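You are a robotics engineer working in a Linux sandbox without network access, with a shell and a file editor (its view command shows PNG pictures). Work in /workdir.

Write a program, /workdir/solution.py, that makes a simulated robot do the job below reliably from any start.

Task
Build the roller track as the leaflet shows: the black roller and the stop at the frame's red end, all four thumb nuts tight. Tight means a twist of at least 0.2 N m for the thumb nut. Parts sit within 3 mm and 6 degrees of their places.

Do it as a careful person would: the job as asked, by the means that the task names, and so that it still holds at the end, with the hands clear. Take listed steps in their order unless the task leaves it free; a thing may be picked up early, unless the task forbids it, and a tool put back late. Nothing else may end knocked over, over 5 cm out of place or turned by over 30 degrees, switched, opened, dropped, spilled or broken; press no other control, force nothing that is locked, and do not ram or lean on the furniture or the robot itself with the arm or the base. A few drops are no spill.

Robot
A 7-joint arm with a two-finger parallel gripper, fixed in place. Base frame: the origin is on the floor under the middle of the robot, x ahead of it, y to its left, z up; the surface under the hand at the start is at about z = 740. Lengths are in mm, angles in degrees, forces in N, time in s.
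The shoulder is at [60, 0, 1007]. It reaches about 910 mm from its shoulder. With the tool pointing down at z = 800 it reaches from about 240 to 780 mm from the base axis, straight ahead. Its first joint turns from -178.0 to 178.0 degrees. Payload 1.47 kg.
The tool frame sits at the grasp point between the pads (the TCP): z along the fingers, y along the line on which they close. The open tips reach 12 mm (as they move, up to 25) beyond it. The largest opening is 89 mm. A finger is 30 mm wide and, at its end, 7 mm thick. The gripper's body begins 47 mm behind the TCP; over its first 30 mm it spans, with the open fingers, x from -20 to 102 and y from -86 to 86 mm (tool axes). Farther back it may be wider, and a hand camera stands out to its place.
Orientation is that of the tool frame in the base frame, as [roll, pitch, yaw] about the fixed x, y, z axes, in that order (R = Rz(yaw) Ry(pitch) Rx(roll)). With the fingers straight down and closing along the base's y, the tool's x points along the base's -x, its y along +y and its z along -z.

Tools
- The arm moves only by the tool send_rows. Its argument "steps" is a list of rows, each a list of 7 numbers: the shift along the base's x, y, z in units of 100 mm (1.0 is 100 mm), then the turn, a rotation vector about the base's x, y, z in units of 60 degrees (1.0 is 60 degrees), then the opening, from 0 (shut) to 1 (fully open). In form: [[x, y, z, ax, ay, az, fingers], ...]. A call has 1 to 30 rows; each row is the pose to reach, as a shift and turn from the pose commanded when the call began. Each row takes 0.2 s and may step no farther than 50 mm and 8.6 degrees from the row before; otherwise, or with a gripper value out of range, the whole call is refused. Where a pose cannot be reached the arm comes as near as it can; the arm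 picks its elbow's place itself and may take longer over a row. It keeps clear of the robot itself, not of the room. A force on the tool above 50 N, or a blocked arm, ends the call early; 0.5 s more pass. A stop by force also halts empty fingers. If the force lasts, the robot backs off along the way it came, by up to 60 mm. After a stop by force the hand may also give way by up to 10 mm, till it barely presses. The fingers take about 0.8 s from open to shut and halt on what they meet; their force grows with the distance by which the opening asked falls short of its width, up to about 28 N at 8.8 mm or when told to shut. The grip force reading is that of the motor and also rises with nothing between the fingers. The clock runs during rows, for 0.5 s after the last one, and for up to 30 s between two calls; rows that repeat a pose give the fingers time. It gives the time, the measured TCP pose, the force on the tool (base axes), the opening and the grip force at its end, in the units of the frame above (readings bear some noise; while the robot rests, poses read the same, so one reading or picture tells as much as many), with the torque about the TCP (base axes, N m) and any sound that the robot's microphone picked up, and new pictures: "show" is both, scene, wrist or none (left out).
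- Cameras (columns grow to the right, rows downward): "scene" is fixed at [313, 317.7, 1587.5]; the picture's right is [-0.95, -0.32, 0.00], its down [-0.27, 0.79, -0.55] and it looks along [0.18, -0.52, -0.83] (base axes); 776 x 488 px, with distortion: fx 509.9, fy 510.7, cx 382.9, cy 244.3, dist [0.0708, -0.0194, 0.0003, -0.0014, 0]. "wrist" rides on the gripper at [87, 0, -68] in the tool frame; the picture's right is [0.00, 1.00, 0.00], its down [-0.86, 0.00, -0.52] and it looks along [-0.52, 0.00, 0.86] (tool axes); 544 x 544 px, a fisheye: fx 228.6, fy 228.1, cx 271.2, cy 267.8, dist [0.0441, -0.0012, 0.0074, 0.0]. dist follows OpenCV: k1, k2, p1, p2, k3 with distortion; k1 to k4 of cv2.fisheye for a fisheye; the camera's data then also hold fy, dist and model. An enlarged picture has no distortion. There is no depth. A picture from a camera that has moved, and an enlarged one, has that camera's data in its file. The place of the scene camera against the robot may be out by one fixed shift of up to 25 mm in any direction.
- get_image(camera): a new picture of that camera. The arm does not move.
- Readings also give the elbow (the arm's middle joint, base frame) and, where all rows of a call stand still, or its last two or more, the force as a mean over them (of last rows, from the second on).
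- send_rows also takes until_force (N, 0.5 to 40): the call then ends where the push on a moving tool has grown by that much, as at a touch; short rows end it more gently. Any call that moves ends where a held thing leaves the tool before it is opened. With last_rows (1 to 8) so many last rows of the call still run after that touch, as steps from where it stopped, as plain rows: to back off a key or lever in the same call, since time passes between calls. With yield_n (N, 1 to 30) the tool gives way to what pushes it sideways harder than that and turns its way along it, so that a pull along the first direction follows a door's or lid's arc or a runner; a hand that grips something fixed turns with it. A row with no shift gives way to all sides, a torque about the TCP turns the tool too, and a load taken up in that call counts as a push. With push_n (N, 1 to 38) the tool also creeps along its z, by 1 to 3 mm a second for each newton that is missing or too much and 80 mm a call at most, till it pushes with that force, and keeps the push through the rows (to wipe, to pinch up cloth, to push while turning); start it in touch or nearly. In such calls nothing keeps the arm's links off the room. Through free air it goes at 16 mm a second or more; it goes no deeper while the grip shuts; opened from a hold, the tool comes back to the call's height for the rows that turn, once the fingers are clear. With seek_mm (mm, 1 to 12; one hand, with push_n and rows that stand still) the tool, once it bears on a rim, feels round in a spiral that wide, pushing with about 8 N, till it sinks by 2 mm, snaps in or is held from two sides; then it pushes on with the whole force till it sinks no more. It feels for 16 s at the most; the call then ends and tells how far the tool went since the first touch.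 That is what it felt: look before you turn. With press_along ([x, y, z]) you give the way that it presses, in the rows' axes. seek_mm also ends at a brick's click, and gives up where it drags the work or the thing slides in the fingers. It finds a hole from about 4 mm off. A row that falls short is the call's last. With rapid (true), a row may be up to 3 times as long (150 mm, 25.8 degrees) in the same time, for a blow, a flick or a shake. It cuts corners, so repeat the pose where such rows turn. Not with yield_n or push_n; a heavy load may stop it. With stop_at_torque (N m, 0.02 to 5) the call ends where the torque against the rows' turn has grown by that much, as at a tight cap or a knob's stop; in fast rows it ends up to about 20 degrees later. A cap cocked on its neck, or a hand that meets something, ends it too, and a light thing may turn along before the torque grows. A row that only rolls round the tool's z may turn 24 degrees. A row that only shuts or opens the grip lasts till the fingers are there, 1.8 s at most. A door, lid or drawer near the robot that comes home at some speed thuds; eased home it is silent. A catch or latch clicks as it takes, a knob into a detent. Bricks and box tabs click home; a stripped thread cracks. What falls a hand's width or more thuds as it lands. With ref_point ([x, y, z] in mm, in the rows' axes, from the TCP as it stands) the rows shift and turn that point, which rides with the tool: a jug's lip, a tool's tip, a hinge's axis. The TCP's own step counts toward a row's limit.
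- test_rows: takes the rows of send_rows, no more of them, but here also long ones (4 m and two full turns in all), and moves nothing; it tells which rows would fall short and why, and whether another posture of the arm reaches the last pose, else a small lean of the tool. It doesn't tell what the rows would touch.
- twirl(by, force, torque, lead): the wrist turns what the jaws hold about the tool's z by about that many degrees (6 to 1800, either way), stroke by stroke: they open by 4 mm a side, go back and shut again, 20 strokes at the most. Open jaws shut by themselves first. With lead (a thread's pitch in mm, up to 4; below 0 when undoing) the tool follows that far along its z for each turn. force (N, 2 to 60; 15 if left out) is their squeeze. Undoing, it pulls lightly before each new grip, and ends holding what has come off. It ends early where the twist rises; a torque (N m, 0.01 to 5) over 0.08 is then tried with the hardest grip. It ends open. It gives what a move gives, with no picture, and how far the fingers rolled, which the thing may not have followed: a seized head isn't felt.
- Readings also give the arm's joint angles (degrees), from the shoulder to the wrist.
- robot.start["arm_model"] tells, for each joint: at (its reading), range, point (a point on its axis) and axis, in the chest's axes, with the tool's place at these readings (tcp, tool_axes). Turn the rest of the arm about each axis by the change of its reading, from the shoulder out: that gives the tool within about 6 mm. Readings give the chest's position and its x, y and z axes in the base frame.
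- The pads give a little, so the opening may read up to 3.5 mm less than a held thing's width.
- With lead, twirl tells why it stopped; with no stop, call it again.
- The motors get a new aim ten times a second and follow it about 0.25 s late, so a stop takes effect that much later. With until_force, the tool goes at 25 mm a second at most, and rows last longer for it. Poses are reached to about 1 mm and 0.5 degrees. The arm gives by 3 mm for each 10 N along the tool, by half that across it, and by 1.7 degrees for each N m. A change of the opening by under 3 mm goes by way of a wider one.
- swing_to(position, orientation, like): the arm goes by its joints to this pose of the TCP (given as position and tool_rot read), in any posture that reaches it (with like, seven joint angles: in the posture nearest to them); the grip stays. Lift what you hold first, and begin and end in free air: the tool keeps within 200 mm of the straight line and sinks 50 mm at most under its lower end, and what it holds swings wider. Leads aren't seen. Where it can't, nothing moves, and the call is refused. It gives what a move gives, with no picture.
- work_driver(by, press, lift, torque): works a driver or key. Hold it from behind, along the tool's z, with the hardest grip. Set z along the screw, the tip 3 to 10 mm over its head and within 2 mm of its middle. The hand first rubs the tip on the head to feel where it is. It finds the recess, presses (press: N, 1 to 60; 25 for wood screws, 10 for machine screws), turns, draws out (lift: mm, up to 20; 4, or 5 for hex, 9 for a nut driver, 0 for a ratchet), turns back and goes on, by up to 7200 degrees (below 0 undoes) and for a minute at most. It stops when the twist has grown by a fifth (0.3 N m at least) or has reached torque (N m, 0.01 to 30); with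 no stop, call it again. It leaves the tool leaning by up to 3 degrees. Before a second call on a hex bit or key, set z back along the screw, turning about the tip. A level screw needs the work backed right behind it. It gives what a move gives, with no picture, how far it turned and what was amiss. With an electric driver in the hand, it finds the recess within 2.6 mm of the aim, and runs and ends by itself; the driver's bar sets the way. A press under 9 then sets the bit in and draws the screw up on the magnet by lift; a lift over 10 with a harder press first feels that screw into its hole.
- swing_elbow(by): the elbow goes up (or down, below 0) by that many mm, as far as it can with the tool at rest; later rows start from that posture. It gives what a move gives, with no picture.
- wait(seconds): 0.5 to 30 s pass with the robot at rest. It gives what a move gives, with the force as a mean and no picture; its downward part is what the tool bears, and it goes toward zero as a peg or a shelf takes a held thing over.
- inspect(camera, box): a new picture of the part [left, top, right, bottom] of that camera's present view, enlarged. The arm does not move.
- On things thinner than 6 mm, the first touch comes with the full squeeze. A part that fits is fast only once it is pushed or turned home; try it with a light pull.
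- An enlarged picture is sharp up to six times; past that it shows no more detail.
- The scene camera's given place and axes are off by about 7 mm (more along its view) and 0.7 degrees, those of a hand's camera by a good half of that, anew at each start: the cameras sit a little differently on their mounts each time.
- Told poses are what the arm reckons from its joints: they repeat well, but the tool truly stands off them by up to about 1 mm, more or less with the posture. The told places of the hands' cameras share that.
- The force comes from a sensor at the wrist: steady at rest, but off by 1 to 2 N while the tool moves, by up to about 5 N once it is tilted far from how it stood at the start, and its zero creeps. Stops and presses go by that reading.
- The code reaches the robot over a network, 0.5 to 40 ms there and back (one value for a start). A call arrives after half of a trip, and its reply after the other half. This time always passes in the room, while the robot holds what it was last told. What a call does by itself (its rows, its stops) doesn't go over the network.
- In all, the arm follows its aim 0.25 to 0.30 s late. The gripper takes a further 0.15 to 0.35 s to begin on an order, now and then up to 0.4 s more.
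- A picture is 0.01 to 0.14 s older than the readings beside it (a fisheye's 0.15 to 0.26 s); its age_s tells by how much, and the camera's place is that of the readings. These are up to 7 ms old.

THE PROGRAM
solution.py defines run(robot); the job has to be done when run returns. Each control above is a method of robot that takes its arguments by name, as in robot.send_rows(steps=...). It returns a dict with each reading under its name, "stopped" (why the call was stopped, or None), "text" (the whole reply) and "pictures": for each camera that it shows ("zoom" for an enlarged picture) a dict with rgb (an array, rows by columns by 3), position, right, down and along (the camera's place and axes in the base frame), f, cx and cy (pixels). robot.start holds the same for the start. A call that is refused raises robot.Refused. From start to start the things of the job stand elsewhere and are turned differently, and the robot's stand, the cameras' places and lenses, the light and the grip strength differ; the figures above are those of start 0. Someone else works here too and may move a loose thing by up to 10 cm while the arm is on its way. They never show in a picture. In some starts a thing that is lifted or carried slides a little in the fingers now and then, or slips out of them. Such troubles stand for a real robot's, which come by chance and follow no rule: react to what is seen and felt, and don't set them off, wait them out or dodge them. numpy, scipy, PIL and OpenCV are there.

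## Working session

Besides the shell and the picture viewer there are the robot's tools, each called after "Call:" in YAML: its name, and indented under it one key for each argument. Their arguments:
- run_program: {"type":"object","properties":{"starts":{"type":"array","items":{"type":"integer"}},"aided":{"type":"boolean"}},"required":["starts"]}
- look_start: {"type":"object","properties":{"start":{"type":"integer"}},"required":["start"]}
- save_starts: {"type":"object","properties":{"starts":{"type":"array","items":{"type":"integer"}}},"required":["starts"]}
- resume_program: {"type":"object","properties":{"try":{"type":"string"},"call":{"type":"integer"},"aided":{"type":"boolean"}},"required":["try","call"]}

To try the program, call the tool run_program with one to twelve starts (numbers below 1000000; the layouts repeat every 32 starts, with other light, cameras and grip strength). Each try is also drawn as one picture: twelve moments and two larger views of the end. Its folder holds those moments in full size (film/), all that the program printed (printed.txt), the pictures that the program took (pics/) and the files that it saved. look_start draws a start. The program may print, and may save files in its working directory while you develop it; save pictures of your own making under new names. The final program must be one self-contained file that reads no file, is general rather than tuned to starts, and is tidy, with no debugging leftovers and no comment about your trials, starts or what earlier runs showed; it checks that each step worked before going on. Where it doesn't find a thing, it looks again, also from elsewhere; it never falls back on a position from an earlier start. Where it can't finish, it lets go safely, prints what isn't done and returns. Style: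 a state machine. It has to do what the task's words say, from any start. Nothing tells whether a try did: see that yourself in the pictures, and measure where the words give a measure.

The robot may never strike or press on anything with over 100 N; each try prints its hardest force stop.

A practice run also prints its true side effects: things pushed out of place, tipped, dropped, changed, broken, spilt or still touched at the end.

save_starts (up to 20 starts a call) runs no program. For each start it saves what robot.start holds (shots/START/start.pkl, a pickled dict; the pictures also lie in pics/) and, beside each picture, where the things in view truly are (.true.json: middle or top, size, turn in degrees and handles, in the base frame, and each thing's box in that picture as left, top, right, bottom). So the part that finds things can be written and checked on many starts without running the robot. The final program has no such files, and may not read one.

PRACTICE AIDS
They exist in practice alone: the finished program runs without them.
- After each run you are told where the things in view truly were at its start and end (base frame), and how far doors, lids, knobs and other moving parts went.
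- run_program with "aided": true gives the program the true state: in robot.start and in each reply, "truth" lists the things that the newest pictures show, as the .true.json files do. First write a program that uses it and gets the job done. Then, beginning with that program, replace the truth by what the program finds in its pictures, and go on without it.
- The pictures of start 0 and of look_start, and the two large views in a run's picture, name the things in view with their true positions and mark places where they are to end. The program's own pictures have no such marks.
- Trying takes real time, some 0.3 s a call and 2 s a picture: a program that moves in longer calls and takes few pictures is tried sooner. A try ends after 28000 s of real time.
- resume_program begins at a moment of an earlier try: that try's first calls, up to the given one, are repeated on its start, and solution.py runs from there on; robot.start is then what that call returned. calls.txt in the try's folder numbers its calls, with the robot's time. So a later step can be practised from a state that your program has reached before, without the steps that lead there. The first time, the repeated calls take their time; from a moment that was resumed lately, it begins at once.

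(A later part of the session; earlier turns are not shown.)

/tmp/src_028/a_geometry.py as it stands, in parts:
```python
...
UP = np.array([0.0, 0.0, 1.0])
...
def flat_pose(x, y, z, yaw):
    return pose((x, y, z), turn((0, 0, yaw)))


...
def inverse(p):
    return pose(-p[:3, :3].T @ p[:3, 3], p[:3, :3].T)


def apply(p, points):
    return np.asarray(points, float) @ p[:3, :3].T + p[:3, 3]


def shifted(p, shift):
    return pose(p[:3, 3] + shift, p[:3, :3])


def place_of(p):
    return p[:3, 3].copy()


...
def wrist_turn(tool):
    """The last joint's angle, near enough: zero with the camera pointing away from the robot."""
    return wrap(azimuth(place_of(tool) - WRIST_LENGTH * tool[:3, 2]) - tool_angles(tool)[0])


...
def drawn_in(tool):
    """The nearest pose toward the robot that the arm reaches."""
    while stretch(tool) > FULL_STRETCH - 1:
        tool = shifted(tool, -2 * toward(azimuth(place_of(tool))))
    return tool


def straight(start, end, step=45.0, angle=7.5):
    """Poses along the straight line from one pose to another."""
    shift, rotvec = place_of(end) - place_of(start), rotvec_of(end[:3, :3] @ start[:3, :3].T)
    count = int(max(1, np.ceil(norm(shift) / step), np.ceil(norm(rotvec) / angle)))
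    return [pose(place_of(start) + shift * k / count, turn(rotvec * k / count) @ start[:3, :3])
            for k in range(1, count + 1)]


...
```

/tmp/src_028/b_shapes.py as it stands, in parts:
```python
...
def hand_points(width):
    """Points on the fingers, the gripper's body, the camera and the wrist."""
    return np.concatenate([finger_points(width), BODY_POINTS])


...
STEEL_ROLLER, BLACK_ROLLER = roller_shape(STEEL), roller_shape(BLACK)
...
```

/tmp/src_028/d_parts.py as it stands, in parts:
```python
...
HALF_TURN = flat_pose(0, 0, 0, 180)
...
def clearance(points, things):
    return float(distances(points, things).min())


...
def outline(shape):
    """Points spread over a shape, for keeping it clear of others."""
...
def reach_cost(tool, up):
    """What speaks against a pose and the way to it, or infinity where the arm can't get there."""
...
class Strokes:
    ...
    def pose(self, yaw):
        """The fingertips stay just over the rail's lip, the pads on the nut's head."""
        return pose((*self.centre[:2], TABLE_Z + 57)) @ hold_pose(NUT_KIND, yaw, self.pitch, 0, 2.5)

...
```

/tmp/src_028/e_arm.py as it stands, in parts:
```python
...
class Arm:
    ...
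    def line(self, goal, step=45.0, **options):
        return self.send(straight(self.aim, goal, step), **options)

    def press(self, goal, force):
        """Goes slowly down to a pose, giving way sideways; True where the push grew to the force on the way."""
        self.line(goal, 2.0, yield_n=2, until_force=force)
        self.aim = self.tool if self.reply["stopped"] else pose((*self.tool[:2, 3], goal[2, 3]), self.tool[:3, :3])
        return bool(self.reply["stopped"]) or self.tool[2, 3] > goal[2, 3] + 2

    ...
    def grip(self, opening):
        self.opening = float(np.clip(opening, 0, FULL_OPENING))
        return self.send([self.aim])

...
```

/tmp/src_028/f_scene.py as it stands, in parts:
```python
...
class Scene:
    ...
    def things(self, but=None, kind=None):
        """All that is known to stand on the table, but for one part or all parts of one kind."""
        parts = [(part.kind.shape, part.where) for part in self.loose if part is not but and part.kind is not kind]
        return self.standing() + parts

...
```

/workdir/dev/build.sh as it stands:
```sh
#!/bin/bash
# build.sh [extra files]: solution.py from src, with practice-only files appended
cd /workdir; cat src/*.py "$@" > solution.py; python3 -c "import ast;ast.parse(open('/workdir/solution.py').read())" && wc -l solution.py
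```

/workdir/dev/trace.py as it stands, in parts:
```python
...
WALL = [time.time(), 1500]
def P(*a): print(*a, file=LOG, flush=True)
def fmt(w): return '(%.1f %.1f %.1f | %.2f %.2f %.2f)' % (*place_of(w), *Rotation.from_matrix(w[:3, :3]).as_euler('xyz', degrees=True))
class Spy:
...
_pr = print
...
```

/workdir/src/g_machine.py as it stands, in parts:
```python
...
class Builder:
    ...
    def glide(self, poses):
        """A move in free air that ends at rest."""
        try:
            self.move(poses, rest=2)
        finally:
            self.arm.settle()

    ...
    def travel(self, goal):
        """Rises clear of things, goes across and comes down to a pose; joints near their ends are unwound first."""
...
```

```bash
cd /workdir; cat src/d_parts.py; cat src/e_arm.py
```

```text
# --------------------------------------------------------------------------------------
# The parts: how each is found and held, and where it belongs.
# --------------------------------------------------------------------------------------
@dataclass(eq=False)
class Kind:
    name: str
    shape: Shape
    marks: tuple
    attitudes: list     # how it can lie on a flat surface, against its marks; the usual ways first
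    width: float        # what the fingers close on
    opening: float      # the fingers' gap on the way to the part
    loosened: float     # their gap when they let go of it
    grip_z: float       # height on the part at which the pads bear
    tip_z: float        # height on the part down to which the fingertips go
    offset: float       # how far from its middle it may be held
    play: tuple         # how far it may slide along its x and z and pivot between the pads
    carry_z: float      # height of its origin over the table on the way
    entry: float        # how far over its seat it may first touch the frame
    span: float         # between the two places at which it bears on the frame

    def coincide(self, a, b):
        """Whether two poses are too near each other for two parts of this kind."""
        return self.shape.distance(apply(inverse(a) @ b, [self.grip_z * UP]))[0] < 11.5


HALF_TURN = flat_pose(0, 0, 0, 180)
STEEL_KIND = Kind("steel roller", STEEL_ROLLER, STEEL_MARKS, [pose(14 * UP)],
                  width=27.5, opening=40, loosened=33, grip_z=0, tip_z=-12, offset=30, play=(21, 14, 28),
                  carry_z=97, entry=12, span=152)
BLACK_KIND = replace(STEEL_KIND, name="black roller", shape=BLACK_ROLLER, marks=BLACK_MARKS)
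STOP_KIND = Kind("stop", STOP, STOP_MARKS, [np.eye(4)],
                 width=12, opening=42, loosened=22, grip_z=46, tip_z=31, offset=45, play=(21, 21, 21),
                 carry_z=85, entry=12, span=152)
RAIL_KIND = Kind("rail", RAIL, RAIL_MARKS, [pose((0, -17, 0)), HALF_TURN @ pose((0, -17, 0))],
                 width=4, opening=16, loosened=14, grip_z=14, tip_z=7, offset=45, play=(21, 14, 14),
                 carry_z=105, entry=16, span=220)
NUT_KIND = Kind("thumb nut", NUT, NUT_MARKS,
                [np.eye(4), screw((0, 0, 30, 180, 0, 0))]
                + [flat_pose(0, 0, 0, yaw) @ screw((-24, 0, 13.2, 0, 90, 0)) for yaw in range(0, 360, 45)],
                width=26.5, opening=42, loosened=36, grip_z=24, tip_z=14, offset=0, play=(1, 14, 0.5),
                carry_z=105, entry=6, span=26)
ROLLER_KINDS = STEEL_KIND, BLACK_KIND


@dataclass(eq=False)
class Part:
    kind: Kind
    where: np.ndarray
    slot: int = None        # its place in the rack
    stray: View = None      # where it fell or was put down somewhere, the picture in which it was found


@dataclass(eq=False)
class Step:
    name: str
    kind: Kind
    seat: np.ndarray    # the part's pose on the frame
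    lookout: tuple      # where it waits against its seat while the camera measures both
    done: bool = False


def leaflet_steps(far):
    """The leaflet's steps in their order; far is the sign of the frame's y on the side away from the robot."""
    steps = []
    for k, kind in enumerate([STEEL_KIND] * 6 + [BLACK_KIND, STOP_KIND]):
        seat = flat_pose(SLOT_X[k], 0, 30 if kind is STOP_KIND else 41, 90)
        steps.append(Step(f"{kind.name} in slot {k + 1}", kind, seat, (0, 0, 26)))
    sides = ("far", far), ("near", -far)
    for name, side in sides:
        seat = flat_pose(0, 75 * side, FRAME_TOP, 90 - 90 * side)
        steps.append(Step(f"{name} rail", RAIL_KIND, seat, (0, -55, 55)))
    for (name, side), (end, x) in product(sides, (("red", 110), ("plain", -110))):
        seat, lookout = flat_pose(x, 96 * side, 60, 90 - 90 * far), (0, -30 * (side == far), 30)
        steps.append(Step(f"thumb nut on the {name} rail at the {end} end", NUT_KIND, seat, lookout))
    return steps


# --------------------------------------------------------------------------------------
# Planning: grips that the arm reaches, ways that keep clear of things.
# --------------------------------------------------------------------------------------
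def distances(points, things):
    """How far points are from the table and from things, which are given as pairs of shape and pose."""
    flat = points.reshape(-1, 3)
    each = [shape.distance(apply(inverse(where), flat)) for shape, where in things]
    return np.min([flat[:, 2] - TABLE_Z, *each], 0).reshape(points.shape[:-1])


def clearance(points, things):
    return float(distances(points, things).min())


def headroom(tool, width):
    """How far the hand's lowest point is over the table."""
    return clearance(apply(tool, hand_points(width)), ())


def swept(poses, points):
    return np.array([apply(p, points) for p in poses])


def outline(shape):
    """Points spread over a shape, for keeping it clear of others."""
    spans = [(low, high) for low, high, *_ in shape.boxes]
    for low, high, along, size, *_ in shape.cylinders:
        across = size * (1 - AXES[along][0])
        spans.append((low - across, high + across))
    return np.concatenate([grid(*(np.linspace(a, b, int((b - a) / 30) + 2) for a, b in zip(*span))) for span in spans])


def hold_pose(kind, yaw, pitch, offset=0.0, shallower=0.0):
    """The tool in a part's frame: the pads' lowest corner at tip_z, their middle at the offset at height grip_z."""
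    tip_z = kind.tip_z + shallower
    lean, height = np.radians(max(abs(pitch), 0.01)), kind.grip_z - tip_z
    middle = min(height / np.sin(lean), 30) / np.cos(lean) / 2 - height * np.tan(lean)
    side = 1 if pitch >= 0 else -1
    corner = vec(offset, 0, tip_z) - side * middle * toward(yaw)
    return tool_pose(corner, yaw, pitch) @ pose((15 * side, 0, -finger_reach(kind.width)))


@dataclass
class Grip:
    part: Part
    pick: np.ndarray    # the tool's pose at which the fingers close
    up: np.ndarray      # the way along which it comes and goes
    held: np.ndarray    # the part in the tool frame; None where it is only rolled along
    turn: float = 0.0   # the part's turn about the vertical against its seat
    rest: np.ndarray = None     # the tool's pose at which to put it down again, where it can't go to its seat yet

    def over(self):
        return drawn_in(shifted(self.pick, 60 * self.up))


def reach_cost(tool, up):
    """What speaks against a pose and the way to it, or infinity where the arm can't get there."""
    poses = tool, shifted(tool, 30 * up)
    spare = FULL_STRETCH - max(stretch(p) for p in poses)
    wrist = WRIST_RANGE - abs(wrist_turn(tool))
    cramped = 250 - radius(place_of(tool) - WRIST_LENGTH * tool[:3, 2])
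    if spare < 3 or wrist < 3 or cramped > 70:
        return np.inf
    return max(18 - spare, 0) + 0.2 * max(40 - wrist, 0) + 0.2 * max(cramped, 0)


def squeeze_cost(part, pick, up, things):
    """What speaks against the room that the open hand has on its way to a part; infinity where there is none."""
    way = [shifted(pick, k * up) for k in (0, 6, 12, 24, 48)]
    room = clearance(swept(way, hand_points(part.kind.opening)), [(part.kind.shape, part.where), *things])
    return 3 * max(6 - room, 0) if room > 0.5 else np.inf


def shun_cost(pick, shunned):
    """Speaks against a grip that is much like one that has failed."""
    return 30 * sum(gap(pick, other)[0] < 12 and gap(pick, other)[1] < 20 for other in shunned)


def seatable(kind, tool, things):
    return clearance(apply(tool, hand_points(kind.loosened)), things)


def holds(part):
    """Ways to hold a part, each with what speaks against it."""
    kind = part.kind
    if kind is NUT_KIND:
        return [(pitch, hold_pose(kind, 0, pitch)) for pitch in range(0, 41, 5)]
    offsets = kind.offset * np.linspace(-1, 1, 7)
    shallow = (0, 8) if part.stray and kind in ROLLER_KINDS else (0,)
    return [(max(pitch, -2 * pitch) + 0.4 * abs(offset) + 4 * less, hold_pose(kind, yaw, pitch, offset, less))
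            for yaw, pitch, offset, less in product((0, 180), range(-40, 41, 5), offsets, shallow)]


def best_grip(part, seat, things, seat_things, shunned):
    """The best grip with which a part can be taken from where it lies and set on its seat, or None."""
    kind, settings, best, least = part.kind, [], None, np.inf
    seat_turns = {NUT_KIND: np.arange(0, 360, 15), RAIL_KIND: (0,)}.get(kind, (0, 180))
    for (cost, hold), angle in product(holds(part), seat_turns):
        tool = seat @ flat_pose(0, 0, 0, angle) @ hold
        settings.append((cost + 0.02 * abs(wrist_turn(tool)) + reach_cost(tool, UP), hold, angle, tool))
    settings = sorted((setting for setting in settings if setting[0] < np.inf), key=lambda setting: setting[0])
    for cost, hold, angle, tool in settings:
        options = takings(part, hold, least - cost, wrist_turn(tool), things) if cost < least else []
        if options and seatable(kind, tool, seat_things) > 0.5:
            for extra, pick, up in options:
                total = cost + extra + shun_cost(pick, shunned)
                total += squeeze_cost(part, pick, up, things) if total < least else 0
                if total < least:
                    best, least = Grip(part, pick, up, inverse(hold), angle), total
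    return best


def rolling_touch(roller, things, shunned):
    """A touch on top of a roller that lies too near something else, and a stroke that rolls it clear; or None."""
    def room(side):
        return clearance(apply(roller.where, grid((-45, 0, 45), 24 * side, (0, 15, 30))), things)

    side, best, least = max((1, -1), key=room), None, np.inf
    stroke = 26 * side * roller.where[:3, 1]
    for yaw, pitch, offset, lean, late in product((0, 180), (0, 15, 30, 40), (0, -25, 25), (0, 12, 24), (-4, 0, 4)):
        top = roller.where @ screw((offset, side * late, 14, -side * lean, 0, 0))
        touch, up = top @ tool_pose((0, 0, 0), yaw, pitch) @ pose((15 * (pitch > 0), 0, -finger_reach(0))), top[:3, 2]
        cost = pitch + lean + 0.3 * abs(offset) + 2 * late + reach_cost(touch, up) + shun_cost(touch, shunned)
        if cost < least:
            way = [shifted(touch, shift) for shift in (0, stroke / 2, stroke, 15 * up, 30 * up)]
            spare = clearance(swept(way, hand_points(0)), things)
            cost += 6 * max(5 - spare, 0) if spare > 0.5 else np.inf
        if cost < least:
            best, least = Grip(roller, touch, up, None, rest=shifted(touch, stroke)), cost
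    return best


def tipping_picks(nut, swing, things, shunned):
    """Grips across a nut's head from which the hand can tip it up by an angle: cost, pose, pads, pitch afterwards."""
    head, picks = apply(nut.where, NUT_KIND.grip_z * UP), []
    headings = range(0, 360, 30) if tilt_of(nut.where) > 165 else [heading(nut.where[:3, 2])]
    for way, pitch in product((1, -1), range(-30, 71, 5)):
        later = pitch + way * swing
        for yaw, x, z in product(headings if -31 < later < 71 else (), (0, -6, 6, -11, 11), (16, 20, 23)):
            pads = pose((-x, 0, -z))
            pick = tool_pose(head, yaw + 90 - 90 * way, pitch) @ pads
            cost = 0.3 * (abs(pitch - 15) + abs(later - 15)) + abs(x) + z + reach_cost(pick, UP)
            if cost < np.inf and headroom(pick, NUT_KIND.width) > 1.5:
                picks.append((cost + shun_cost(pick, shunned) + squeeze_cost(nut, pick, UP, things), pick, pads, later))
    return sorted((option for option in picks if option[0] < np.inf), key=lambda option: option[0])


def tipping_grips(nut, upright, spots, things, shunned=()):
    """Grips with which a fallen nut can be put on a free spot, upright or on its side; the cheapest first."""
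    swing, height = tilt_of(nut.where) - 90 * (not upright), NUT_KIND.grip_z if upright else NUT_KIND.width / 2
    options = []
    for cost, pick, pads, later in tipping_picks(nut, swing, things, shunned):
        short = max(0, 2 - headroom(tool_pose((0, 0, TABLE_Z + height), 0, later) @ pads, NUT_KIND.width))
        for spot, yaw in product(spots if short < (0.5 if upright else 14) else (), range(0, 360, 30)):
            rest = tool_pose((*spot[:2], TABLE_Z + height + short), yaw, later) @ pads
            options.append((cost + short + reach_cost(rest, UP) + 0.02 * sum(gap(rest, pick)), pick, rest))
    for cost, pick, rest in sorted(options, key=lambda option: option[0]):
        held = inverse(pick) @ nut.where
        if cost < np.inf and squeeze_cost(Part(NUT_KIND, rest @ held), rest, UP, things) < 13:
            yield Grip(nut, pick, UP, held, rest=rest)


def righting_grip(nut, spots, things, shunned):
    """A grip that stands a fallen nut up, or else one that lays it so that the next grip can; or None."""
    for grip in tipping_grips(nut, True, spots, things, shunned):
        return grip
    for grip in islice(tipping_grips(nut, False, spots, things, shunned), 40):
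        laid = Part(NUT_KIND, grip.rest @ grip.held)
        if next(tipping_grips(laid, True, spots, things), None):
            return grip
    return None


def takings(part, hold, budget, wrist, things):
    """Tool poses that take a part with a hold, rolled about its length where need be; the cheapest first."""
    kind, pivot = part.kind, pose((0, 0, part.kind.grip_z))
    if kind is NUT_KIND:
        turns = [(0, azimuth(place_of(part.where)) - yaw_of(part.where) + yaw) for yaw in range(-150, 151, 15)]
    else:
        most = min(28 if kind is RAIL_KIND else 48, budget / 2)
        turns = [(roll, 0) for roll in range(-48, 49, 4) if abs(roll) <= most]
    leanings = [part.where @ pivot @ screw((0, 0, 0, roll, 0, yaw)) @ inverse(pivot) for roll, yaw in turns]
    picks, options = [leaning @ hold for leaning in leanings], []
    if kind is RAIL_KIND:
        picks = [shifted(pick, max(0, 6 - headroom(pick, kind.opening)) * UP) for pick in picks]
    rooms = distances(swept(picks, finger_points(kind.opening)), things).min(1)
    for (roll, _), leaning, pick, room in zip(turns, leanings, picks, rooms):
        if room > 0.5:
            cost = 2 * abs(roll) + 0.01 * abs(wrist_turn(pick) - wrist) + reach_cost(pick, leaning[:3, 2])
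            options += [(cost, pick, leaning[:3, 2])] * bool(cost < budget)
    return sorted(options, key=lambda option: option[0])


def route(start, end, points, things):
    """A way between two poses in free air, drawn toward the robot as far as things in between call for."""
    def pulled(tool, out):
        return shifted(tool, min(0, out - radius(place_of(tool))) * toward(azimuth(place_of(tool))))

    ways, widest = [], max(radius(place_of(start)), radius(place_of(end)))
    for out in [widest, *np.arange(widest - 40, 290, -40)]:
        stops = [start, pulled(start, out), pulled(end, out), end]
        way = [p for a, b in zip(stops, stops[1:]) if max(gap(a, b)) > 0.01 for p in curved(a, b)] or [end]
        ways.append((clearance(swept(way, points), things), way))
        if ways[-1][0] > 12:
            break
    return max(ways, key=lambda pair: pair[0])[1]


@dataclass
class Strokes:
    """How the hand turns a nut: about a centre, at a pitch, clockwise from the first yaw to the last."""
    centre: np.ndarray
    pitch: float
    first: float = 0.0
    last: float = 0.0

    def pose(self, yaw):
        """The fingertips stay just over the rail's lip, the pads on the nut's head."""
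        return pose((*self.centre[:2], TABLE_Z + 57)) @ hold_pose(NUT_KIND, yaw, self.pitch, 0, 2.5)

    def yaw(self, tool):
        middle = (self.first + self.last) / 2
        return middle + wrap(tool_angles(tool)[0] - middle)


def plan_strokes(stud, things):
    """The longest and most upright strokes that the arm can make about a stud, or None."""
    options, outward = [], azimuth(stud)
    for pitch in (0, 10, 15, 20, 25, 30, 35, 40):
        run = []
        for yaw in outward + np.arange(150, -151, -5):
            tool = Strokes(stud, pitch).pose(yaw)
            fine = reachable(shifted(tool, 5 * UP), 3) and clearance(apply(tool, hand_points(36)), things) > 8
            run = run[-48:] + [yaw] if fine else []
            if len(run) > 8:
                cost = 1500 / len(run) + 1.5 * pitch + 0.02 * abs(run[0] + run[-1] - 2 * outward)
                options.append((cost, pitch, run[0], run[-1]))
    return Strokes(stud, *min(options)[1:]) if options else None


# --------------------------------------------------------------------------------------
# The arm and its camera.
# --------------------------------------------------------------------------------------
FULL_OPENING = 89.0


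class Setback(Exception):
    """A step went otherwise than planned."""


class Arm:
    def __init__(self, robot):
        self.robot = robot
        self.read(robot.start)
        self.aim, self.opening = self.tool, self.width
        self.mount, self.table = np.zeros(6), vec(105, 145, 115)

    def read(self, reply):
        self.reply = reply
        self.tool = pose(reply["position"], Rotation.from_euler("xyz", reply["tool_rot"], degrees=True).as_matrix())
        self.width, self.winding = reply["width"], max(abs(angle) for angle in reply["joint angles"][0:5:2])
        self.force, self.torque = vec(*reply.get("mean force", reply["contact_force"])), vec(*reply["torque"])

    def send(self, poses, rest=0, **options):
        """Runs through the poses and rests for some rows; False where the robot ended the move early."""
        poses = list(poses) + [poses[-1]] * rest
        while poses:
            rows, last = [], np.zeros(3)
            for goal in poses[:30]:
                rotvec = rotvec_of(goal[:3, :3] @ self.aim[:3, :3].T)
                last = min(rotvec, rotvec - 360 * unit(rotvec), key=lambda v: norm(v - last))
                rows.append([*(goal[:3, 3] - self.aim[:3, 3]) / 100, *last / 60, self.opening / FULL_OPENING])
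            self.read(self.robot.send_rows(steps=np.array(rows).tolist(), **options))
            self.aim, poses = goal, poses[30:]
            distance, angle = gap(self.tool, self.aim)
            if self.reply["stopped"]:
                self.aim = self.tool
            if self.reply["stopped"] or distance > 6 or angle > 3:
                return False
        return True

    def settle(self):
        """In free air the hand stands where it is commanded, but for some friction; giving way shifts the command."""
        distance, angle = gap(self.tool, self.aim)
        halfway = straight(self.aim, self.tool, distance / 1.9 + 1e-6)[0]
        self.aim = self.tool if distance > 1.5 or angle > 0.8 else halfway

    def line(self, goal, step=45.0, **options):
        return self.send(straight(self.aim, goal, step), **options)

    def press(self, goal, force):
        """Goes slowly down to a pose, giving way sideways; True where the push grew to the force on the way."""
        self.line(goal, 2.0, yield_n=2, until_force=force)
        self.aim = self.tool if self.reply["stopped"] else pose((*self.tool[:2, 3], goal[2, 3]), self.tool[:3, :3])
        return bool(self.reply["stopped"]) or self.tool[2, 3] > goal[2, 3] + 2

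    def ease_up(self, height):
        """Draws the hand up with a light pull; False where what it holds is fast."""
        self.line(drawn_in(shifted(self.aim, height * UP)), 4.0, yield_n=2, until_force=7)
        self.settle()
        return not self.reply["stopped"]

    def seek(self):
        """Feels round for a hole, in a small spiral under a light push."""
        self.send([self.aim], rest=1, push_n=8, seek_mm=5, press_along=[0, 0, -1])
        self.aim = self.tool

    def stroke(self, shift, force):
        """Goes slowly along a surface that the hand touches, bearing on it with a force."""
        self.send([self.aim] * 4 + straight(self.aim, shifted(self.aim, shift), 2), rest=1, push_n=force)
        self.aim = self.tool

    def grip(self, opening):
        self.opening = float(np.clip(opening, 0, FULL_OPENING))
        return self.send([self.aim])

    def swing(self, goal):
        """Goes by the joints to a high pose, with the elbow up and the wrist untwisted."""
        orientation = Rotation.from_matrix(goal[:3, :3]).as_euler("xyz", degrees=True).tolist()
        like = [azimuth(place_of(goal)), 0, 0, 100, 0, 80, wrist_turn(goal)]
        try:
            self.read(self.robot.swing_to(position=place_of(goal).tolist(), orientation=orientation, like=like))
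        except self.robot.Refused:
            return self.send(curved(self.aim, goal))
        self.aim = self.tool if self.reply["stopped"] else goal
        return not self.reply["stopped"]

    def look(self):
        picture = self.robot.get_image(camera="wrist")["pictures"]["wrist"]
        table = table_colour(picture["rgb"])
        self.table = self.table if table is None else table
        return View(picture, self.table, self.mount, self.tool, self.width)
```

```bash
cd /workdir; cat src/f_scene.py; cat dev/trace.py; ls runs | tail -20; cat dev/show.sh
```

```text
# --------------------------------------------------------------------------------------
# What stands where, as far as the pictures have shown it.
# --------------------------------------------------------------------------------------
EITHER_WAY = np.eye(4), HALF_TURN
ALL_YAWS = np.arange(0, 180, 3)
CLOSE = 300.0


def apart(where, point):
    return norm((place_of(where) - point)[:2])


def sight(view, shape, guesses, others=()):
    """The best fit near guesses of a shape that stands on the table, or None."""
    fits = [fit(view, shape, guess, ON_TABLE, others, (20, 12, 6, 3, 2)) for guess in guesses]
    return max((found for found in fits if found.share > 0.55), key=lambda found: found.support, default=None)


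def candidates(view, marks, centre, span, count=3, variants=(np.eye(4),), known=(), lift=0.0):
    """Rough poses of things that show the marks, on the table in front of the robot."""
    yaws = [0] if marks[1] is NUT_MARKS[1] else ALL_YAWS
    found = [guess for guess, _ in search(view, marks, centre, span, yaws, known, lift)
             if 190 < radius(place_of(guess)) < 1000 and abs(azimuth(place_of(guess))) < 120]
    return [guess @ variant for guess in found[:count] for variant in variants]


def distinct(kind, fits, share):
    """Of fits that the picture bears out to a share, the best one for each part."""
    kept = []
    for found in sorted(fits, key=lambda found: -found.support * found.share ** 2):
        if found.share > share and not any(kind.coincide(other.where, found.where) for other in kept):
            kept.append(found)
    return kept


def face_up(roller):
    """A roller's pose, spun about its axle so that its z points as far up as it can."""
    across = unit(np.cross(UP, roller[:3, 0]))
    return pose(place_of(roller), np.column_stack([roller[:3, 0], across, np.cross(roller[:3, 0], across)]))


def clashes(kind, where, known):
    """Whether a part at this pose would lie inside of things that are known, or be one of them."""
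    core = apply(where, grid(kind.offset * vec(-1, 0, 1), 0, kind.grip_z))
    edges = apply(where, kind.shape.edges(300 * UP)[0])
    return clearance(core, known) < kind.width / 2 - 7 or clearance(edges, known) < -5


def fit_stray(view, kind, guess, attitude, known, raised):
    """Fits a part that lies flat on the table, or at any slant on something else."""
    def attempt(start, reaches):
        found = fit(view, kind.shape, start, spread, known, reaches, attitude)
        if kind is RAIL_KIND and found.share > 0.4:
            found = fit_lengthwise(view, RAIL, found.where, spread, known)
        return Fit(found.where) if clashes(kind, found.where, known) else found

    spread = ANYHOW if raised else ON_TABLE * (1, 1, 1, 1, 1, 3)
    best = attempt(guess, (16, 10, 6, 3, 2))
    if not raised:
        return replace(best, support=1.15 * best.support)
    if kind is not RAIL_KIND:
        ray = unit(place_of(guess) - place_of(view.camera))
        for depth, slant in product((0, -10, 10), (12, -12, 24, -24) if kind in ROLLER_KINDS else (0,)):
            start = shifted(guess, depth * ray) @ attitude @ screw((0, 0, 0, 0, slant, 0)) @ inverse(attitude)
            best = max(best, attempt(start, (14, 10, 6, 4, 3, 2)), key=lambda found: found.support)
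    return best


def redness(views, frame):
    """How much red the pictures show at the end of the frame to which its x points."""
    points = apply(frame, grid(np.arange(166, 186, 3), (-100, -90, -80, 80, 90, 100), FRAME_TOP))
    return sum(view.sample(view.score(RED), view.project(points)) @ view.shows(view.project(points)) for view in views)


class Scene:
    def __init__(self):
        self.frame, self.track = None, FRAME
        self.fixtures, self.loose = {}, []
        self.vacated = []       # where nuts have stood
        self.racked, self.emptied = [None] * len(RACK_PLACES), set()

    def built(self):
        return [] if self.frame is None else [(self.track, self.frame)]

    def standing(self):
        return self.built() + list(self.fixtures.values())

    def parts(self, kind):
        return [part for part in self.loose if part.kind is kind]

    def things(self, but=None, kind=None):
        """All that is known to stand on the table, but for one part or all parts of one kind."""
        parts = [(part.kind.shape, part.where) for part in self.loose if part is not but and part.kind is not kind]
        return self.standing() + parts

    def see_frame(self, view, others=(), needed=True):
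        """The frame's pose in this picture, which shares the errors of the arm's present posture."""
        found = fit(view, self.track, self.frame, (20, 20, 0.15, 0.03, 0.03, 6), others)
        if not needed and (found.share < 0.55 or found.support < 80):
            return self.frame
        distance, angle = gap(found.where, self.frame)
        if found.share < (0.4 if distance < 5 and angle < 1.5 else 0.55):
            guesses = candidates(view, FRAME_MARKS, place_of(self.frame), 130, variants=EITHER_WAY)
            guesses = [guess for guess in guesses if gap(guess, self.frame)[1] < 90]
            found = sight(view, self.track, guesses, others)
            if not found:
                raise Setback("the frame is not to be seen")
        self.frame = levelled(found.where)
        return found.where

    def see_leaflet(self, view):
        centre = place_of(self.frame)
        outward = azimuth(centre)
        found = search(view, LEAFLET_MARKS, centre + 200 * toward(outward), 250, outward - 90 + np.arange(-60, 61, 3))
        if found:
            self.fixtures["leaflet"] = LEAFLET, found[0][0] @ LEAFLET_LEAN

    def see_rack(self, view, centre, span):
        """Finds the rack; its slots look alike, so each pose is weighed against those a slot farther on."""
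        known = [self.fixtures["rack"][1]] if "rack" in self.fixtures else []
        found = sight(view, FULL_RACK, known) or sight(view, FULL_RACK, candidates(view, RACK_MARKS, centre, span))
        if not found:
            return False
        best = found
        for shift in (53, -53, 106, -106):
            other = fit(view, FULL_RACK, found.where @ pose((0, shift, 0)), ON_TABLE, (), (4, 2))
            best = other if other.support > best.support + 6 * len(known) else best
        rack = min((best.where @ way for way in EITHER_WAY), key=lambda where: sum(gap(where, k)[1] for k in known))
        self.fixtures["rack"] = RACK, levelled(rack)
        return True

    def see_racked(self, view):
        """Notes for each slot in plain view whether a steel roller, the black one or none lies in it."""
        rack, eye = self.fixtures["rack"][1], place_of(view.camera)
        for k, place in enumerate(RACK_PLACES):
            where = rack @ place
            facing = unit(np.cross(where[:3, 0], np.cross(eye - place_of(where), where[:3, 0])))
            points = apply(where, grid(np.linspace(-55, 55, 12), (-4, 0, 4), 0)) + 13 * unit(facing + UP)
            behind = cast([(STEEL_ROLLER, rack @ other) for other in RACK_PLACES if other is not place], eye, points)[1]
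            pixels = view.project(points[view.shows(view.project(points)) & (behind == NOTHING)])
            if len(pixels) >= 9 and (k not in self.emptied or gap(where, view.camera)[0] < 220):
                wood, table, black = (view.sample(view.score(own), pixels).mean() for own in (WOOD, NOTHING, BLACK))
                self.racked[k] = None if wood + table > 0.6 else BLACK_KIND if black > 0.65 else STEEL_KIND

    def see_rollers(self, view, centre, span):
        """Lists the rollers in the rack. Those right under the camera have to lie straight in their slots."""
        if not self.see_rack(view, centre, span + 160):
            return
        self.see_racked(view)
        rack = self.fixtures["rack"][1]
        self.loose = [part for part in self.loose if part.slot is None]
        strays = [part for part in self.loose if part.kind in ROLLER_KINDS]
        racked = [Part(kind, rack @ RACK_PLACES[k], k) for k, kind in enumerate(self.racked) if kind]
        self.loose += [part for part in racked if not any(part.kind.coincide(part.where, s.where) for s in strays)]
        for part in racked:
            if part in self.loose and gap(part.where, view.tool)[0] < 190:
                found = fit(view, part.kind.shape, part.where, (2, 1, 0.5, 0.01, 0.3, 0.5), self.things(part), (4, 2))
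                if found.share < 0.5 and found.support < 0:
                    self.taken(part)

    def see_stop(self, view, centre, span):
        guesses = candidates(view, STOP_MARKS, centre, span, known=self.standing())
        found = sight(view, STOP_IN_HOLDER, guesses, self.built())
        if found and found.support > 25:
            self.fixtures["holder"] = HOLDER, found.where
            self.note(STOP_KIND, [Fit(found.where @ pose(7 * UP))])

    def see_rails(self, view, centre, span):
        others = self.things(kind=RAIL_KIND)
        guesses = candidates(view, RAIL_MARKS, centre, span, 4, RAIL_KIND.attitudes, self.standing())
        fits = [fit(view, RAIL, guess, ON_TABLE, others, (20, 12, 6, 3, 2)) for guess in guesses]
        fits = [fit_lengthwise(view, RAIL, found.where, ON_TABLE, others) for found in distinct(RAIL_KIND, fits, 0.4)]
        self.note(RAIL_KIND, distinct(RAIL_KIND, fits, 0.7))

    def see_nuts(self, view, centre, span):
        guesses = candidates(view, NUT_MARKS, centre, span, 8, known=self.standing())
        fits = [fit(view, NUT, guess, ON_TABLE, self.built(), (8, 4, 2)) for guess in guesses]
        self.note(NUT_KIND, distinct(NUT_KIND, [found for found in fits if found.support > 20], 0.7))

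    def see_parts(self, view, kind, centre, span):
        """Brings up to date which parts of a kind lie ready near a point."""
        self.loose = [part for part in self.loose if part.kind is not kind or apart(part.where, centre) > span / 2
                      or part.stray and (gap(part.where, view.camera)[0] > CLOSE or self.see_again(view, part))]
        see = {STOP_KIND: self.see_stop, RAIL_KIND: self.see_rails, NUT_KIND: self.see_nuts}.get(kind, self.see_rollers)
        see(view, centre, span)

    def see_strays(self, view, kind, centre, span, visited=()):
        """Looks for a part that lies anyhow near a point, on the table or on top of other things.

        Gives its place for a closer look, or None. It is listed only where it is seen from near."""
        known, fits = self.things(), []
        for marks, lift in ((ANYTHING, *kind.marks[1:]), 0), (kind.marks, 0), (kind.marks, 22), (kind.marks, 48):
            for guess in candidates(view, marks, centre, span, 2, known=known, lift=lift):
                far = gap(guess, view.camera)[0] > CLOSE
                if not far or all(apart(guess, spot) > 60 for spot in visited):
                    least = (0.75 if kind is NUT_KIND else 0.6) if lift else (0.5 if far else 0.6)
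                    tries = [fit_stray(view, kind, guess, attitude, known, lift > 0) for attitude in kind.attitudes]
                    fits += [(found, far) for found in tries if found.share > least and found.support > 15]
        found, far = max(fits, key=lambda pair: pair[0].support, default=(None, False))
        if found and not far:
            self.loose.append(Part(kind, face_up(found.where) if kind in ROLLER_KINDS else found.where, stray=view))
        return place_of(found.where) if found else None

    def see_again(self, view, part):
        """Places a fallen roller by two pictures, as one tells its height and slant poorly; False where it is gone."""
        if part.kind not in ROLLER_KINDS:
            return False
        shape, known, ray = part.kind.shape, self.things(part), unit(place_of(part.where) - place_of(part.stray.camera))
        starts = [shifted(part.where, depth * ray) @ screw((0, 0, 0, 0, slant, 0))
                  for depth, slant in product((0, -15, 15, -30, 30), (0, 12, -12))]
        fits = [fit([part.stray, view], shape, start, ANYHOW, known, (12, 8, 5, 3, 2)) for start in starts]
        part.where = face_up(max(fits, key=lambda found: found.support).where)
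        found = judged(part.where, [match(view, shape, part.where, known, 3)])
        return found.share > 0.55 and not clashes(part.kind, part.where, known)

    def note(self, kind, fits):
        """Lists parts that were seen, in place of earlier sightings of the same."""
        for found in fits:
            same = [part for part in self.parts(kind) if kind.coincide(found.where, part.where)]
            self.loose = [part for part in self.loose if part not in same]
            if clearance(apply(found.where, [kind.grip_z * UP]), self.built()) > 10:
                self.loose.append(Part(kind, found.where))

    def see_seated(self, views, kind, seat):
        """Whether pictures from two sides show a part down on its seat at both ends."""
        for view in views:
            view.refer_to(self.see_frame(view, [(kind.shape, self.frame @ seat)]))
        spread, slant = (2, 2, 10, 0.05, 5 if kind.span > 100 else 0.5, 1), np.degrees(kind.entry / kind.span)
        starts = [seat @ screw((0, 0, abs(way) * kind.entry / 2, 0, way * slant, 0)) for way in (0, 1, -1)]
        fits = [fit(views, kind.shape, start, spread, [(self.track, np.eye(4))], (5, 3, 2)) for start in starts]
        ends, least = grid((-kind.span / 2, kind.span / 2), 0, 0), max(0.4, max(found.share for found in fits) - 0.1)
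        offs = [apply(inverse(seat) @ found.where, ends) - ends for found in fits if found.share > least]
        return any(np.abs(off[:, :2]).max() < 7 and off[:, 2].max() < max(4.5, kind.entry / 2) for off in offs)

    def taken(self, part):
        self.loose.remove(part)
        if part.slot is not None:
            self.racked[part.slot] = None
            self.emptied.add(part.slot)
        if part.kind is NUT_KIND and not part.stray:
            self.vacated.append(place_of(part.where))

    def free_spots(self, nut):
        """Places on the table where a nut has stood or this one lies, with nothing else near."""
        head = apply(nut.where, NUT_KIND.grip_z * UP)
        spots = self.vacated + [head] * bool(head[2] < TABLE_Z + 18)
        return [spot for spot in spots if clearance(vec(*spot[:2], TABLE_Z + 28), self.things(nut)) > 25]


# ======== practice-only tracing ========
import os, pickle, time, traceback
np.set_printoptions(precision=2, suppress=True, linewidth=250)
LOG = open('log.txt', 'w')
LOOKS = []
WATCHDOG = 1600
WALL = [time.time(), 1500]
def P(*a): print(*a, file=LOG, flush=True)
def fmt(w): return '(%.1f %.1f %.1f | %.2f %.2f %.2f)' % (*place_of(w), *Rotation.from_matrix(w[:3, :3]).as_euler('xyz', degrees=True))
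class Spy:
    def __init__(s, robot): s.r = robot; s.start = robot.start; s.Refused = robot.Refused; s.n = 0; s.last = None
    def __getattr__(s, name):
        def call(**k):
            if s.last and s.last.get('time', 0) - s.start.get('time', 0) > WATCHDOG: raise RuntimeError('watchdog')
            if time.time() - WALL[0] > WALL[1]: raise RuntimeError('wall clock')
            out = getattr(s.r, name)(**k); s.n += 1; s.last = out; return out
        return call
_send, _look, _fit, _cal = Arm.send, Arm.look, fit, calibrate
def send(a, poses, rest=0, **o):
    ok = _send(a, poses, rest, **o); l = a.reply; g = poses[-1]
    P('  #%d t%.1f n%d' % (a.robot.n, l['time'], len(poses)), ' '.join('%s=%s' % (k[:9], v) for k, v in o.items()), place_of(a.tool).round(1), np.round(tool_angles(a.tool), 1), 'e', (place_of(a.tool) - place_of(g)).round(1), 'F', a.force.round(1), 'T', a.torque, 'w', a.width, l['grip_force'], 'q', np.round(l['joint angles']).astype(int), 'S%.0f' % stretch(a.tool), '' if ok else 'STOP ' + (l['stopped'] or 'short')[:90], l.get('sound', ''))
    if 'seek_mm' in o: P('      seek', l.get('the tool went since the first touch'), l['stopped'])
    return ok
TOLD = []
def look(a):
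    v = _look(a); tr = a.robot.last.get('truth'); S = B.scene
    LOOKS.append(dict(n=a.robot.n, tool=a.tool, width=a.width, mount=a.mount, table=a.table, truth=tr, state=B.state, step=B.step.name if B.step else '', held=B.held, frame=S.frame,
                      fixtures={k: w for k, (_, w) in S.fixtures.items()}, loose=[(p.kind.name, p.where, p.slot, bool(p.stray)) for p in S.loose], vacated=list(S.vacated), done=[s.done for s in B.steps]))
    pickle.dump(LOOKS, open('looks.pkl', 'wb')); P('  #%d LOOK %d' % (a.robot.n, len(LOOKS) - 1)); return v
DEPTH = [0]
def logged(f, tag):
    def g(view, shape, guess, *a, **k):
        DEPTH[0] += 1; t0 = time.process_time()
        try: r = f(view, shape, guess, *a, **k)
        finally: DEPTH[0] -= 1
        name = next((n for n, s in globals().items() if s is shape), 'track' if shape is B.scene.track else 'joined')
        if not DEPTH[0]: P('     ', tag, name, 'q%.2f s%.0f' % (r.share, r.support), fmt(r.where), 'moved', fmt(inverse(guess) @ r.where), '%.1fs' % (time.process_time() - t0))
        return r
    return g
fit, fit_held = logged(fit, 'fit'), logged(fit_held, 'held')
def quiet(f, tag):
    def g(S, view, kind, *a):
        DEPTH[0] += 1; t0 = time.process_time()
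        try: return f(S, view, kind, *a)
        finally:
            DEPTH[0] -= 1
            P('     ', tag, '%.1fs' % (time.process_time() - t0), *[('S' if p.stray else '') + ('slot%d' % p.slot if p.slot is not None else fmt(p.where)) for p in S.parts(kind)])
    return g
Scene.see_parts, Scene.see_strays = quiet(Scene.see_parts, 'parts'), quiet(Scene.see_strays, 'strays')
_pr = print
def print(*a, **k): _pr(*a, **(k or dict(file=LOG, flush=True)))
def calibrate(views, frame):
    m, f = _cal(views, frame); P('      cal', m, fmt(f.where), f.share); return m, f
_ps = plan_strokes
def plan_strokes(*a):
    r = _ps(*a); P('      strokes', r); return r
Arm.send, Arm.look = send, look
def traced(name):
    f = getattr(Builder, name)
    def g(b):
        b.state = name; P('==', name, '|', b.step.name if b.step else '', '' if b.held is None else 'held ' + fmt(inverse(b.held)))
        try: return f(b)
        except Setback as e: P('!! SETBACK', e); raise
    setattr(Builder, name, g)
import inspect as _i
_src = ['find_frame', 'calibrate', 'survey', 'approach', 'take', 'align', 'insert', 'release', 'screw_on', 'tighten', 'recover', 'finish', 'put_down', 'check', 'hunt', 'feel', 'roll_out']
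for _n in _src:
    if hasattr(Builder, _n): traced(_n)
def run(robot):
    global B
    B = Builder(Spy(robot)); B.state = ''
    try: B.run()
    except Exception: P(traceback.format_exc()); _pr(traceback.format_exc()[-400:])
    P('END', B.arm.reply['time']); _pr('done', sum(s.done for s in B.steps))
_swing = Arm.swing
def swing(a, goal):
    r = _swing(a, goal); l = a.reply
    P('  #%d t%.1f SWING' % (a.robot.n, l['time']), place_of(a.tool).round(1), np.round(tool_angles(a.tool), 1), 'e', (place_of(a.tool) - place_of(goal)).round(1), 'F', a.force, 'q', np.round(l['joint angles']).astype(int), l['stopped']); return r
Arm.swing = swing
027_start1006
027_start1007
027_start1008
027_start1009
027_start1010
027_start1011
028_start1012
028_start1013
028_start1014
028_start1015
028_start1016
028_start1017
028_start1018
028_start1019
028_start1020
028_start1021
028_start1022
028_start1023
029_start1021
fake
#!/bin/bash
sed -E 's/ q \[.*\] S/ S/; s/ e \[[^]]*\]//; s/ T \[[^]]*\]//; s/ +/ /g' $1/log.txt | grep -v "^ fit " | cut -c1-150
```

```bash
cd /workdir; grep -n -A14 "^FRAME\b\|^RACK\b\|^STEEL_ROLLER\|^def roller" src/b_shapes.py | head -90; grep -n -A12 "^def hand_points\|^def finger_points\|^def finger_reach" src/*.py
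```

```text
168:def roller_shape(colour):
169-    """Origin in the middle of the axle, x along it."""
170-    shape = Shape().cylinder((-64.5, 0, 0), (64.5, 0, 0), 28, colour, 2.5)
171-    shape.cylinder((-65.5, 0, 0), (65.5, 0, 0), 26, colour)
172-    for side in (1, -1):
173-        shape.cylinder((65.5 * side, 0, 0), (68 * side, 0, 0), 23.5, BLACK, 1.5)
174-        shape.cylinder((68 * side, 0, 0), (79.5 * side, 0, 0), 6, STEEL)
175-    return shape
176-
177-
178-def stand_shape(slots, half_width, height):
179-    """A wooden stand: a board with a slotted wall at both ends of x, whose top looks paler than the rest."""
180-    shape = Shape().box((-87, -half_width, 0), (87, half_width, 4), WOOD)
181-    ends = np.r_[-half_width, np.add.outer(slots, (-4.4, 4.4)).ravel(), half_width].reshape(-1, 2)
182-    for side in (1, -1):
--
190:FRAME = frame_shape()
191:STEEL_ROLLER, BLACK_ROLLER = roller_shape(STEEL), roller_shape(BLACK)
192-RACK_Y = 53.0 * np.arange(-3, 4)
193:RACK, HOLDER = stand_shape(RACK_Y, 172, 30), stand_shape([0], 18, 27)
194-RACK_PLACES = [pose((0, y, 23)) for y in RACK_Y]
195-STOP = (Shape().box((-69, -3, 0), (69, 3, 40), RED, 4, 0.5).box((-79.5, -3, 8), (79.5, 3, 22), RED, 1.5, 0.5)
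196-        .box((-66, -6, 38), (66, 6, 54), RED, 2, 3))
197-STOP_IN_HOLDER = HOLDER.joined(STOP, pose(7 * UP), True)
198-FULL_RACK = reduce(lambda shape, place: shape.joined(STEEL_ROLLER, place), RACK_PLACES, RACK)
199-RAIL = (Shape().box((-172, 0, 0), (172, 36.4, 4), YELLOW, 6).box((-172, -2.1, 0), (172, 2.1, 20), YELLOW, 6)
200-        .hole(-110, 21, 4, 7.2).hole(110, 21, 4, 7.2))
201-NUT = (Shape().cylinder((0, 0, 0), (0, 0, 18.7), 13.5, BRASS, 1.5)
202-       .cylinder((0, 0, 18.7), (0, 0, 30), 26.8, BLACK, 1.5).hole(0, 0, 30, 6))
203-
204-
205-# Marks for a coarse search: a colour, points on a thing that show it and points round it that don't.
206-def bar_marks(colour, length, ys, zs, aside, beyond):
207-    along = np.linspace(-length, length, 11)
src/b_shapes.py:107:def finger_reach(width):
src/b_shapes.py-108-    """How far the fingertips stand beyond the TCP at an opening."""
src/b_shapes.py-109-    return float(np.interp(width, (0, 18, 31, 45, 60, 75, 89), (24.6, 25.1, 24.8, 23.5, 21.2, 17.5, 12.2)))
src/b_shapes.py-110-
src/b_shapes.py-111-
src/b_shapes.py-112-def hand_shape(width):
src/b_shapes.py-113-    """A generous outline of the fingers and the gripper's body, in the tool frame, to mask them in pictures."""
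src/b_shapes.py-114-    shape, tip = Shape(), finger_reach(width)
src/b_shapes.py-115-    for side in (1, -1):
src/b_shapes.py-116-        inner = side * (width / 2 - 0.5)
src/b_shapes.py-117-        shape.box((-16.5, inner, tip - 48), (16.5, inner + side * 9, tip + 1.5), BLACK)
src/b_shapes.py-118-        shape.box((-12, inner, tip - 60), (12, inner + side * 17, tip - 8), BLACK)
src/b_shapes.py-119-        shape.box((-16, inner - side * 0.5, -70), (16, inner + side * 24, tip - 38), BLACK)
--
src/b_shapes.py:127:def finger_points(width):
src/b_shapes.py-128-    """Points on the fingers, in the tool frame."""
src/b_shapes.py-129-    tip, sides = finger_reach(width), vec(1, -1)[:, None]
src/b_shapes.py-130-
src/b_shapes.py-131-    def pair(xs, offsets, zs):
src/b_shapes.py-132-        return grid(xs, (sides * (width / 2 + vec(*offsets))).ravel(), zs)
src/b_shapes.py-133-
src/b_shapes.py-134-    return np.concatenate([pair((-15, -5, 5, 15), (0, 7), tip - vec(0, 7, 14, 28)),
src/b_shapes.py-135-                           pair((-9, 9), (13,), tip - vec(15, 28)), pair((-15, 15), (17,), -8),
src/b_shapes.py-136-                           pair((-15, 15), (0, 22), -20), pair((-15, 15), (44,), -47)])
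src/b_shapes.py-137-
src/b_shapes.py-138-
src/b_shapes.py-139-BODY_POINTS = np.concatenate([grid((-20, 10, 40), (-50, 0, 50), (-47, -100)),
--
src/b_shapes.py:144:def hand_points(width):
src/b_shapes.py-145-    """Points on the fingers, the gripper's body, the camera and the wrist."""
src/b_shapes.py-146-    return np.concatenate([finger_points(width), BODY_POINTS])
src/b_shapes.py-147-
src/b_shapes.py-148-
src/b_shapes.py-149-# The frame: origin on the table under its middle, x toward the red end.
src/b_shapes.py-150-FRAME_TOP = 50.0
src/b_shapes.py-151-SLOT_X = 44.0 * (np.arange(8) - 3.5)
src/b_shapes.py-152-STUDS = grid((-110, 110), (-96, 96), FRAME_TOP)
src/b_shapes.py-153-STUD = Shape().cylinder((0, 0, 0), (0, 0, 15.5), 6, GREY, 0.8)
src/b_shapes.py-154-
src/b_shapes.py-155-
src/b_shapes.py-156-def frame_shape():
```

```bash
cd /workdir; sed -n 149,192p src/b_shapes.py; cat > dev/x4.py <<'EOF'

WALL[1] = 520
WATCHDOG = 330
def run(robot):
    global B
    B = Builder(Spy(robot)); B.state = ''
    real_align = B.align
    def lay():
        arm, S = B.arm, B.scene
        B.align = real_align
        best = None
        rack = S.fixtures['rack'][1]
        options = []
        if int(abs(robot.start['position'][0]) * 10) % 2 == WHICH:
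            for side, x in product((1, -1), (0, -40, 40)):
                options.append((S.frame @ pose((x, side * (EDGE + 14), 14)), side * S.frame[:3, 1], 0))
        for side, y in product((1, -1), (0, -40, 40, -80, 80)):
            options.append((rack @ flat_pose(side * (87 + 14), y, 14, 90), side * rack[:3, 0], 100))
        for side, y in product((1, -1), (0,)):
            options.append((rack @ flat_pose(0, side * (172 + 14), 14, 0), side * rack[:3, 1], 120))
        for where, out, pen in options:
            for turn in (np.eye(4), HALF_TURN):
                laid = shifted(where @ turn, 16 * out)
                tool = laid @ inverse(B.held)
                push = shifted(tool, 30 * out)
                c = reach_cost(tool, UP) + reach_cost(push, UP) + 0.02 * abs(wrist_turn(tool)) + pen
                room = min(clearance(apply(shifted(tool, 3 * UP), hand_points(34)), S.things()), clearance(apply(shifted(push, 3 * UP), hand_points(0)), S.things()), clearance(apply(shifted(laid, 6 * UP), outline(STEEL_ROLLER)), S.things()))
                P('opt', fmt(where), c, room)
                if room > 1.5 and (best is None or c < best[0]): best = c, tool, out, where
        c, tool, out, where = best
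        B.travel(drawn_in(shifted(tool, 50 * UP)))
        B.glide(straight(arm.aim, shifted(tool, 10 * UP)))
        arm.press(shifted(tool, -4 * UP), 4)
        arm.grip(34); B.held = None
        B.glide(straight(arm.aim, shifted(tool, 50 * UP), 15))
        arm.grip(0)
        B.glide(straight(arm.aim, shifted(tool, 50 * UP + 32 * out)))
        B.glide(straight(arm.aim, shifted(tool, 3 * UP + 32 * out)))
        arm.line(shifted(tool, 3 * UP + 3 * out), 1.5, until_force=2.5)
        B.glide(straight(arm.aim, shifted(arm.aim, 4 * out)))
        B.glide(straight(arm.aim, shifted(arm.aim, 60 * UP), 15))
        B.last_seen = place_of(where)
        P('LAID', fmt(where))
        B.choose = lambda: None
        return B.hunt
    B.align = lay
    try: B.run()
    except Exception: P(traceback.format_exc()); _pr(traceback.format_exc()[-400:])
    P('END', B.arm.reply['time']); _pr('done', sum(s.done for s in B.steps))
EOF
```

```text
# The frame: origin on the table under its middle, x toward the red end.
FRAME_TOP = 50.0
SLOT_X = 44.0 * (np.arange(8) - 3.5)
STUDS = grid((-110, 110), (-96, 96), FRAME_TOP)
STUD = Shape().cylinder((0, 0, 0), (0, 0, 15.5), 6, GREY, 0.8)


def frame_shape():
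    shape = Shape()
    for side in (1, -1):
        shape.box((-172, 81 * side, 10), (172, 111 * side, FRAME_TOP), BLUE, 4, 0.8)
        shape.box((172, 71 * side, 10), (178, 111 * side, FRAME_TOP), RED, 3, 1.5)
        shape.box((-172, 71 * side, 10), (172, 81 * side, FRAME_TOP), STEEL)
        shape.box((119 * side, -71, 0), (143 * side, 71, 18), BLUE)
    for stud in STUDS:
        shape = shape.joined(STUD, pose(stud), True)
    return shape


def roller_shape(colour):
    """Origin in the middle of the axle, x along it."""
    shape = Shape().cylinder((-64.5, 0, 0), (64.5, 0, 0), 28, colour, 2.5)
    shape.cylinder((-65.5, 0, 0), (65.5, 0, 0), 26, colour)
    for side in (1, -1):
        shape.cylinder((65.5 * side, 0, 0), (68 * side, 0, 0), 23.5, BLACK, 1.5)
        shape.cylinder((68 * side, 0, 0), (79.5 * side, 0, 0), 6, STEEL)
    return shape


def stand_shape(slots, half_width, height):
    """A wooden stand: a board with a slotted wall at both ends of x, whose top looks paler than the rest."""
    shape = Shape().box((-87, -half_width, 0), (87, half_width, 4), WOOD)
    ends = np.r_[-half_width, np.add.outer(slots, (-4.4, 4.4)).ravel(), half_width].reshape(-1, 2)
    for side in (1, -1):
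        shape.box((71 * side, -half_width, 0), (87 * side, half_width, height - 10), WOOD)
        for first, last in ends:
            shape.box((71 * side, first, height - 10), (87 * side, last, height - 0.1), WOOD)
            shape.box((71 * side, first, height - 0.1), (87 * side, last, height), PALE, 5)
    return shape


FRAME = frame_shape()
STEEL_ROLLER, BLACK_ROLLER = roller_shape(STEEL), roller_shape(BLACK)
RACK_Y = 53.0 * np.arange(-3, 4)
```

```bash
cd /workdir; sed -i '2i EDGE, WHICH = 111, 0' dev/x4.py; dev/build.sh dev/trace.py dev/x4.py
```

```text
1956 solution.py
```

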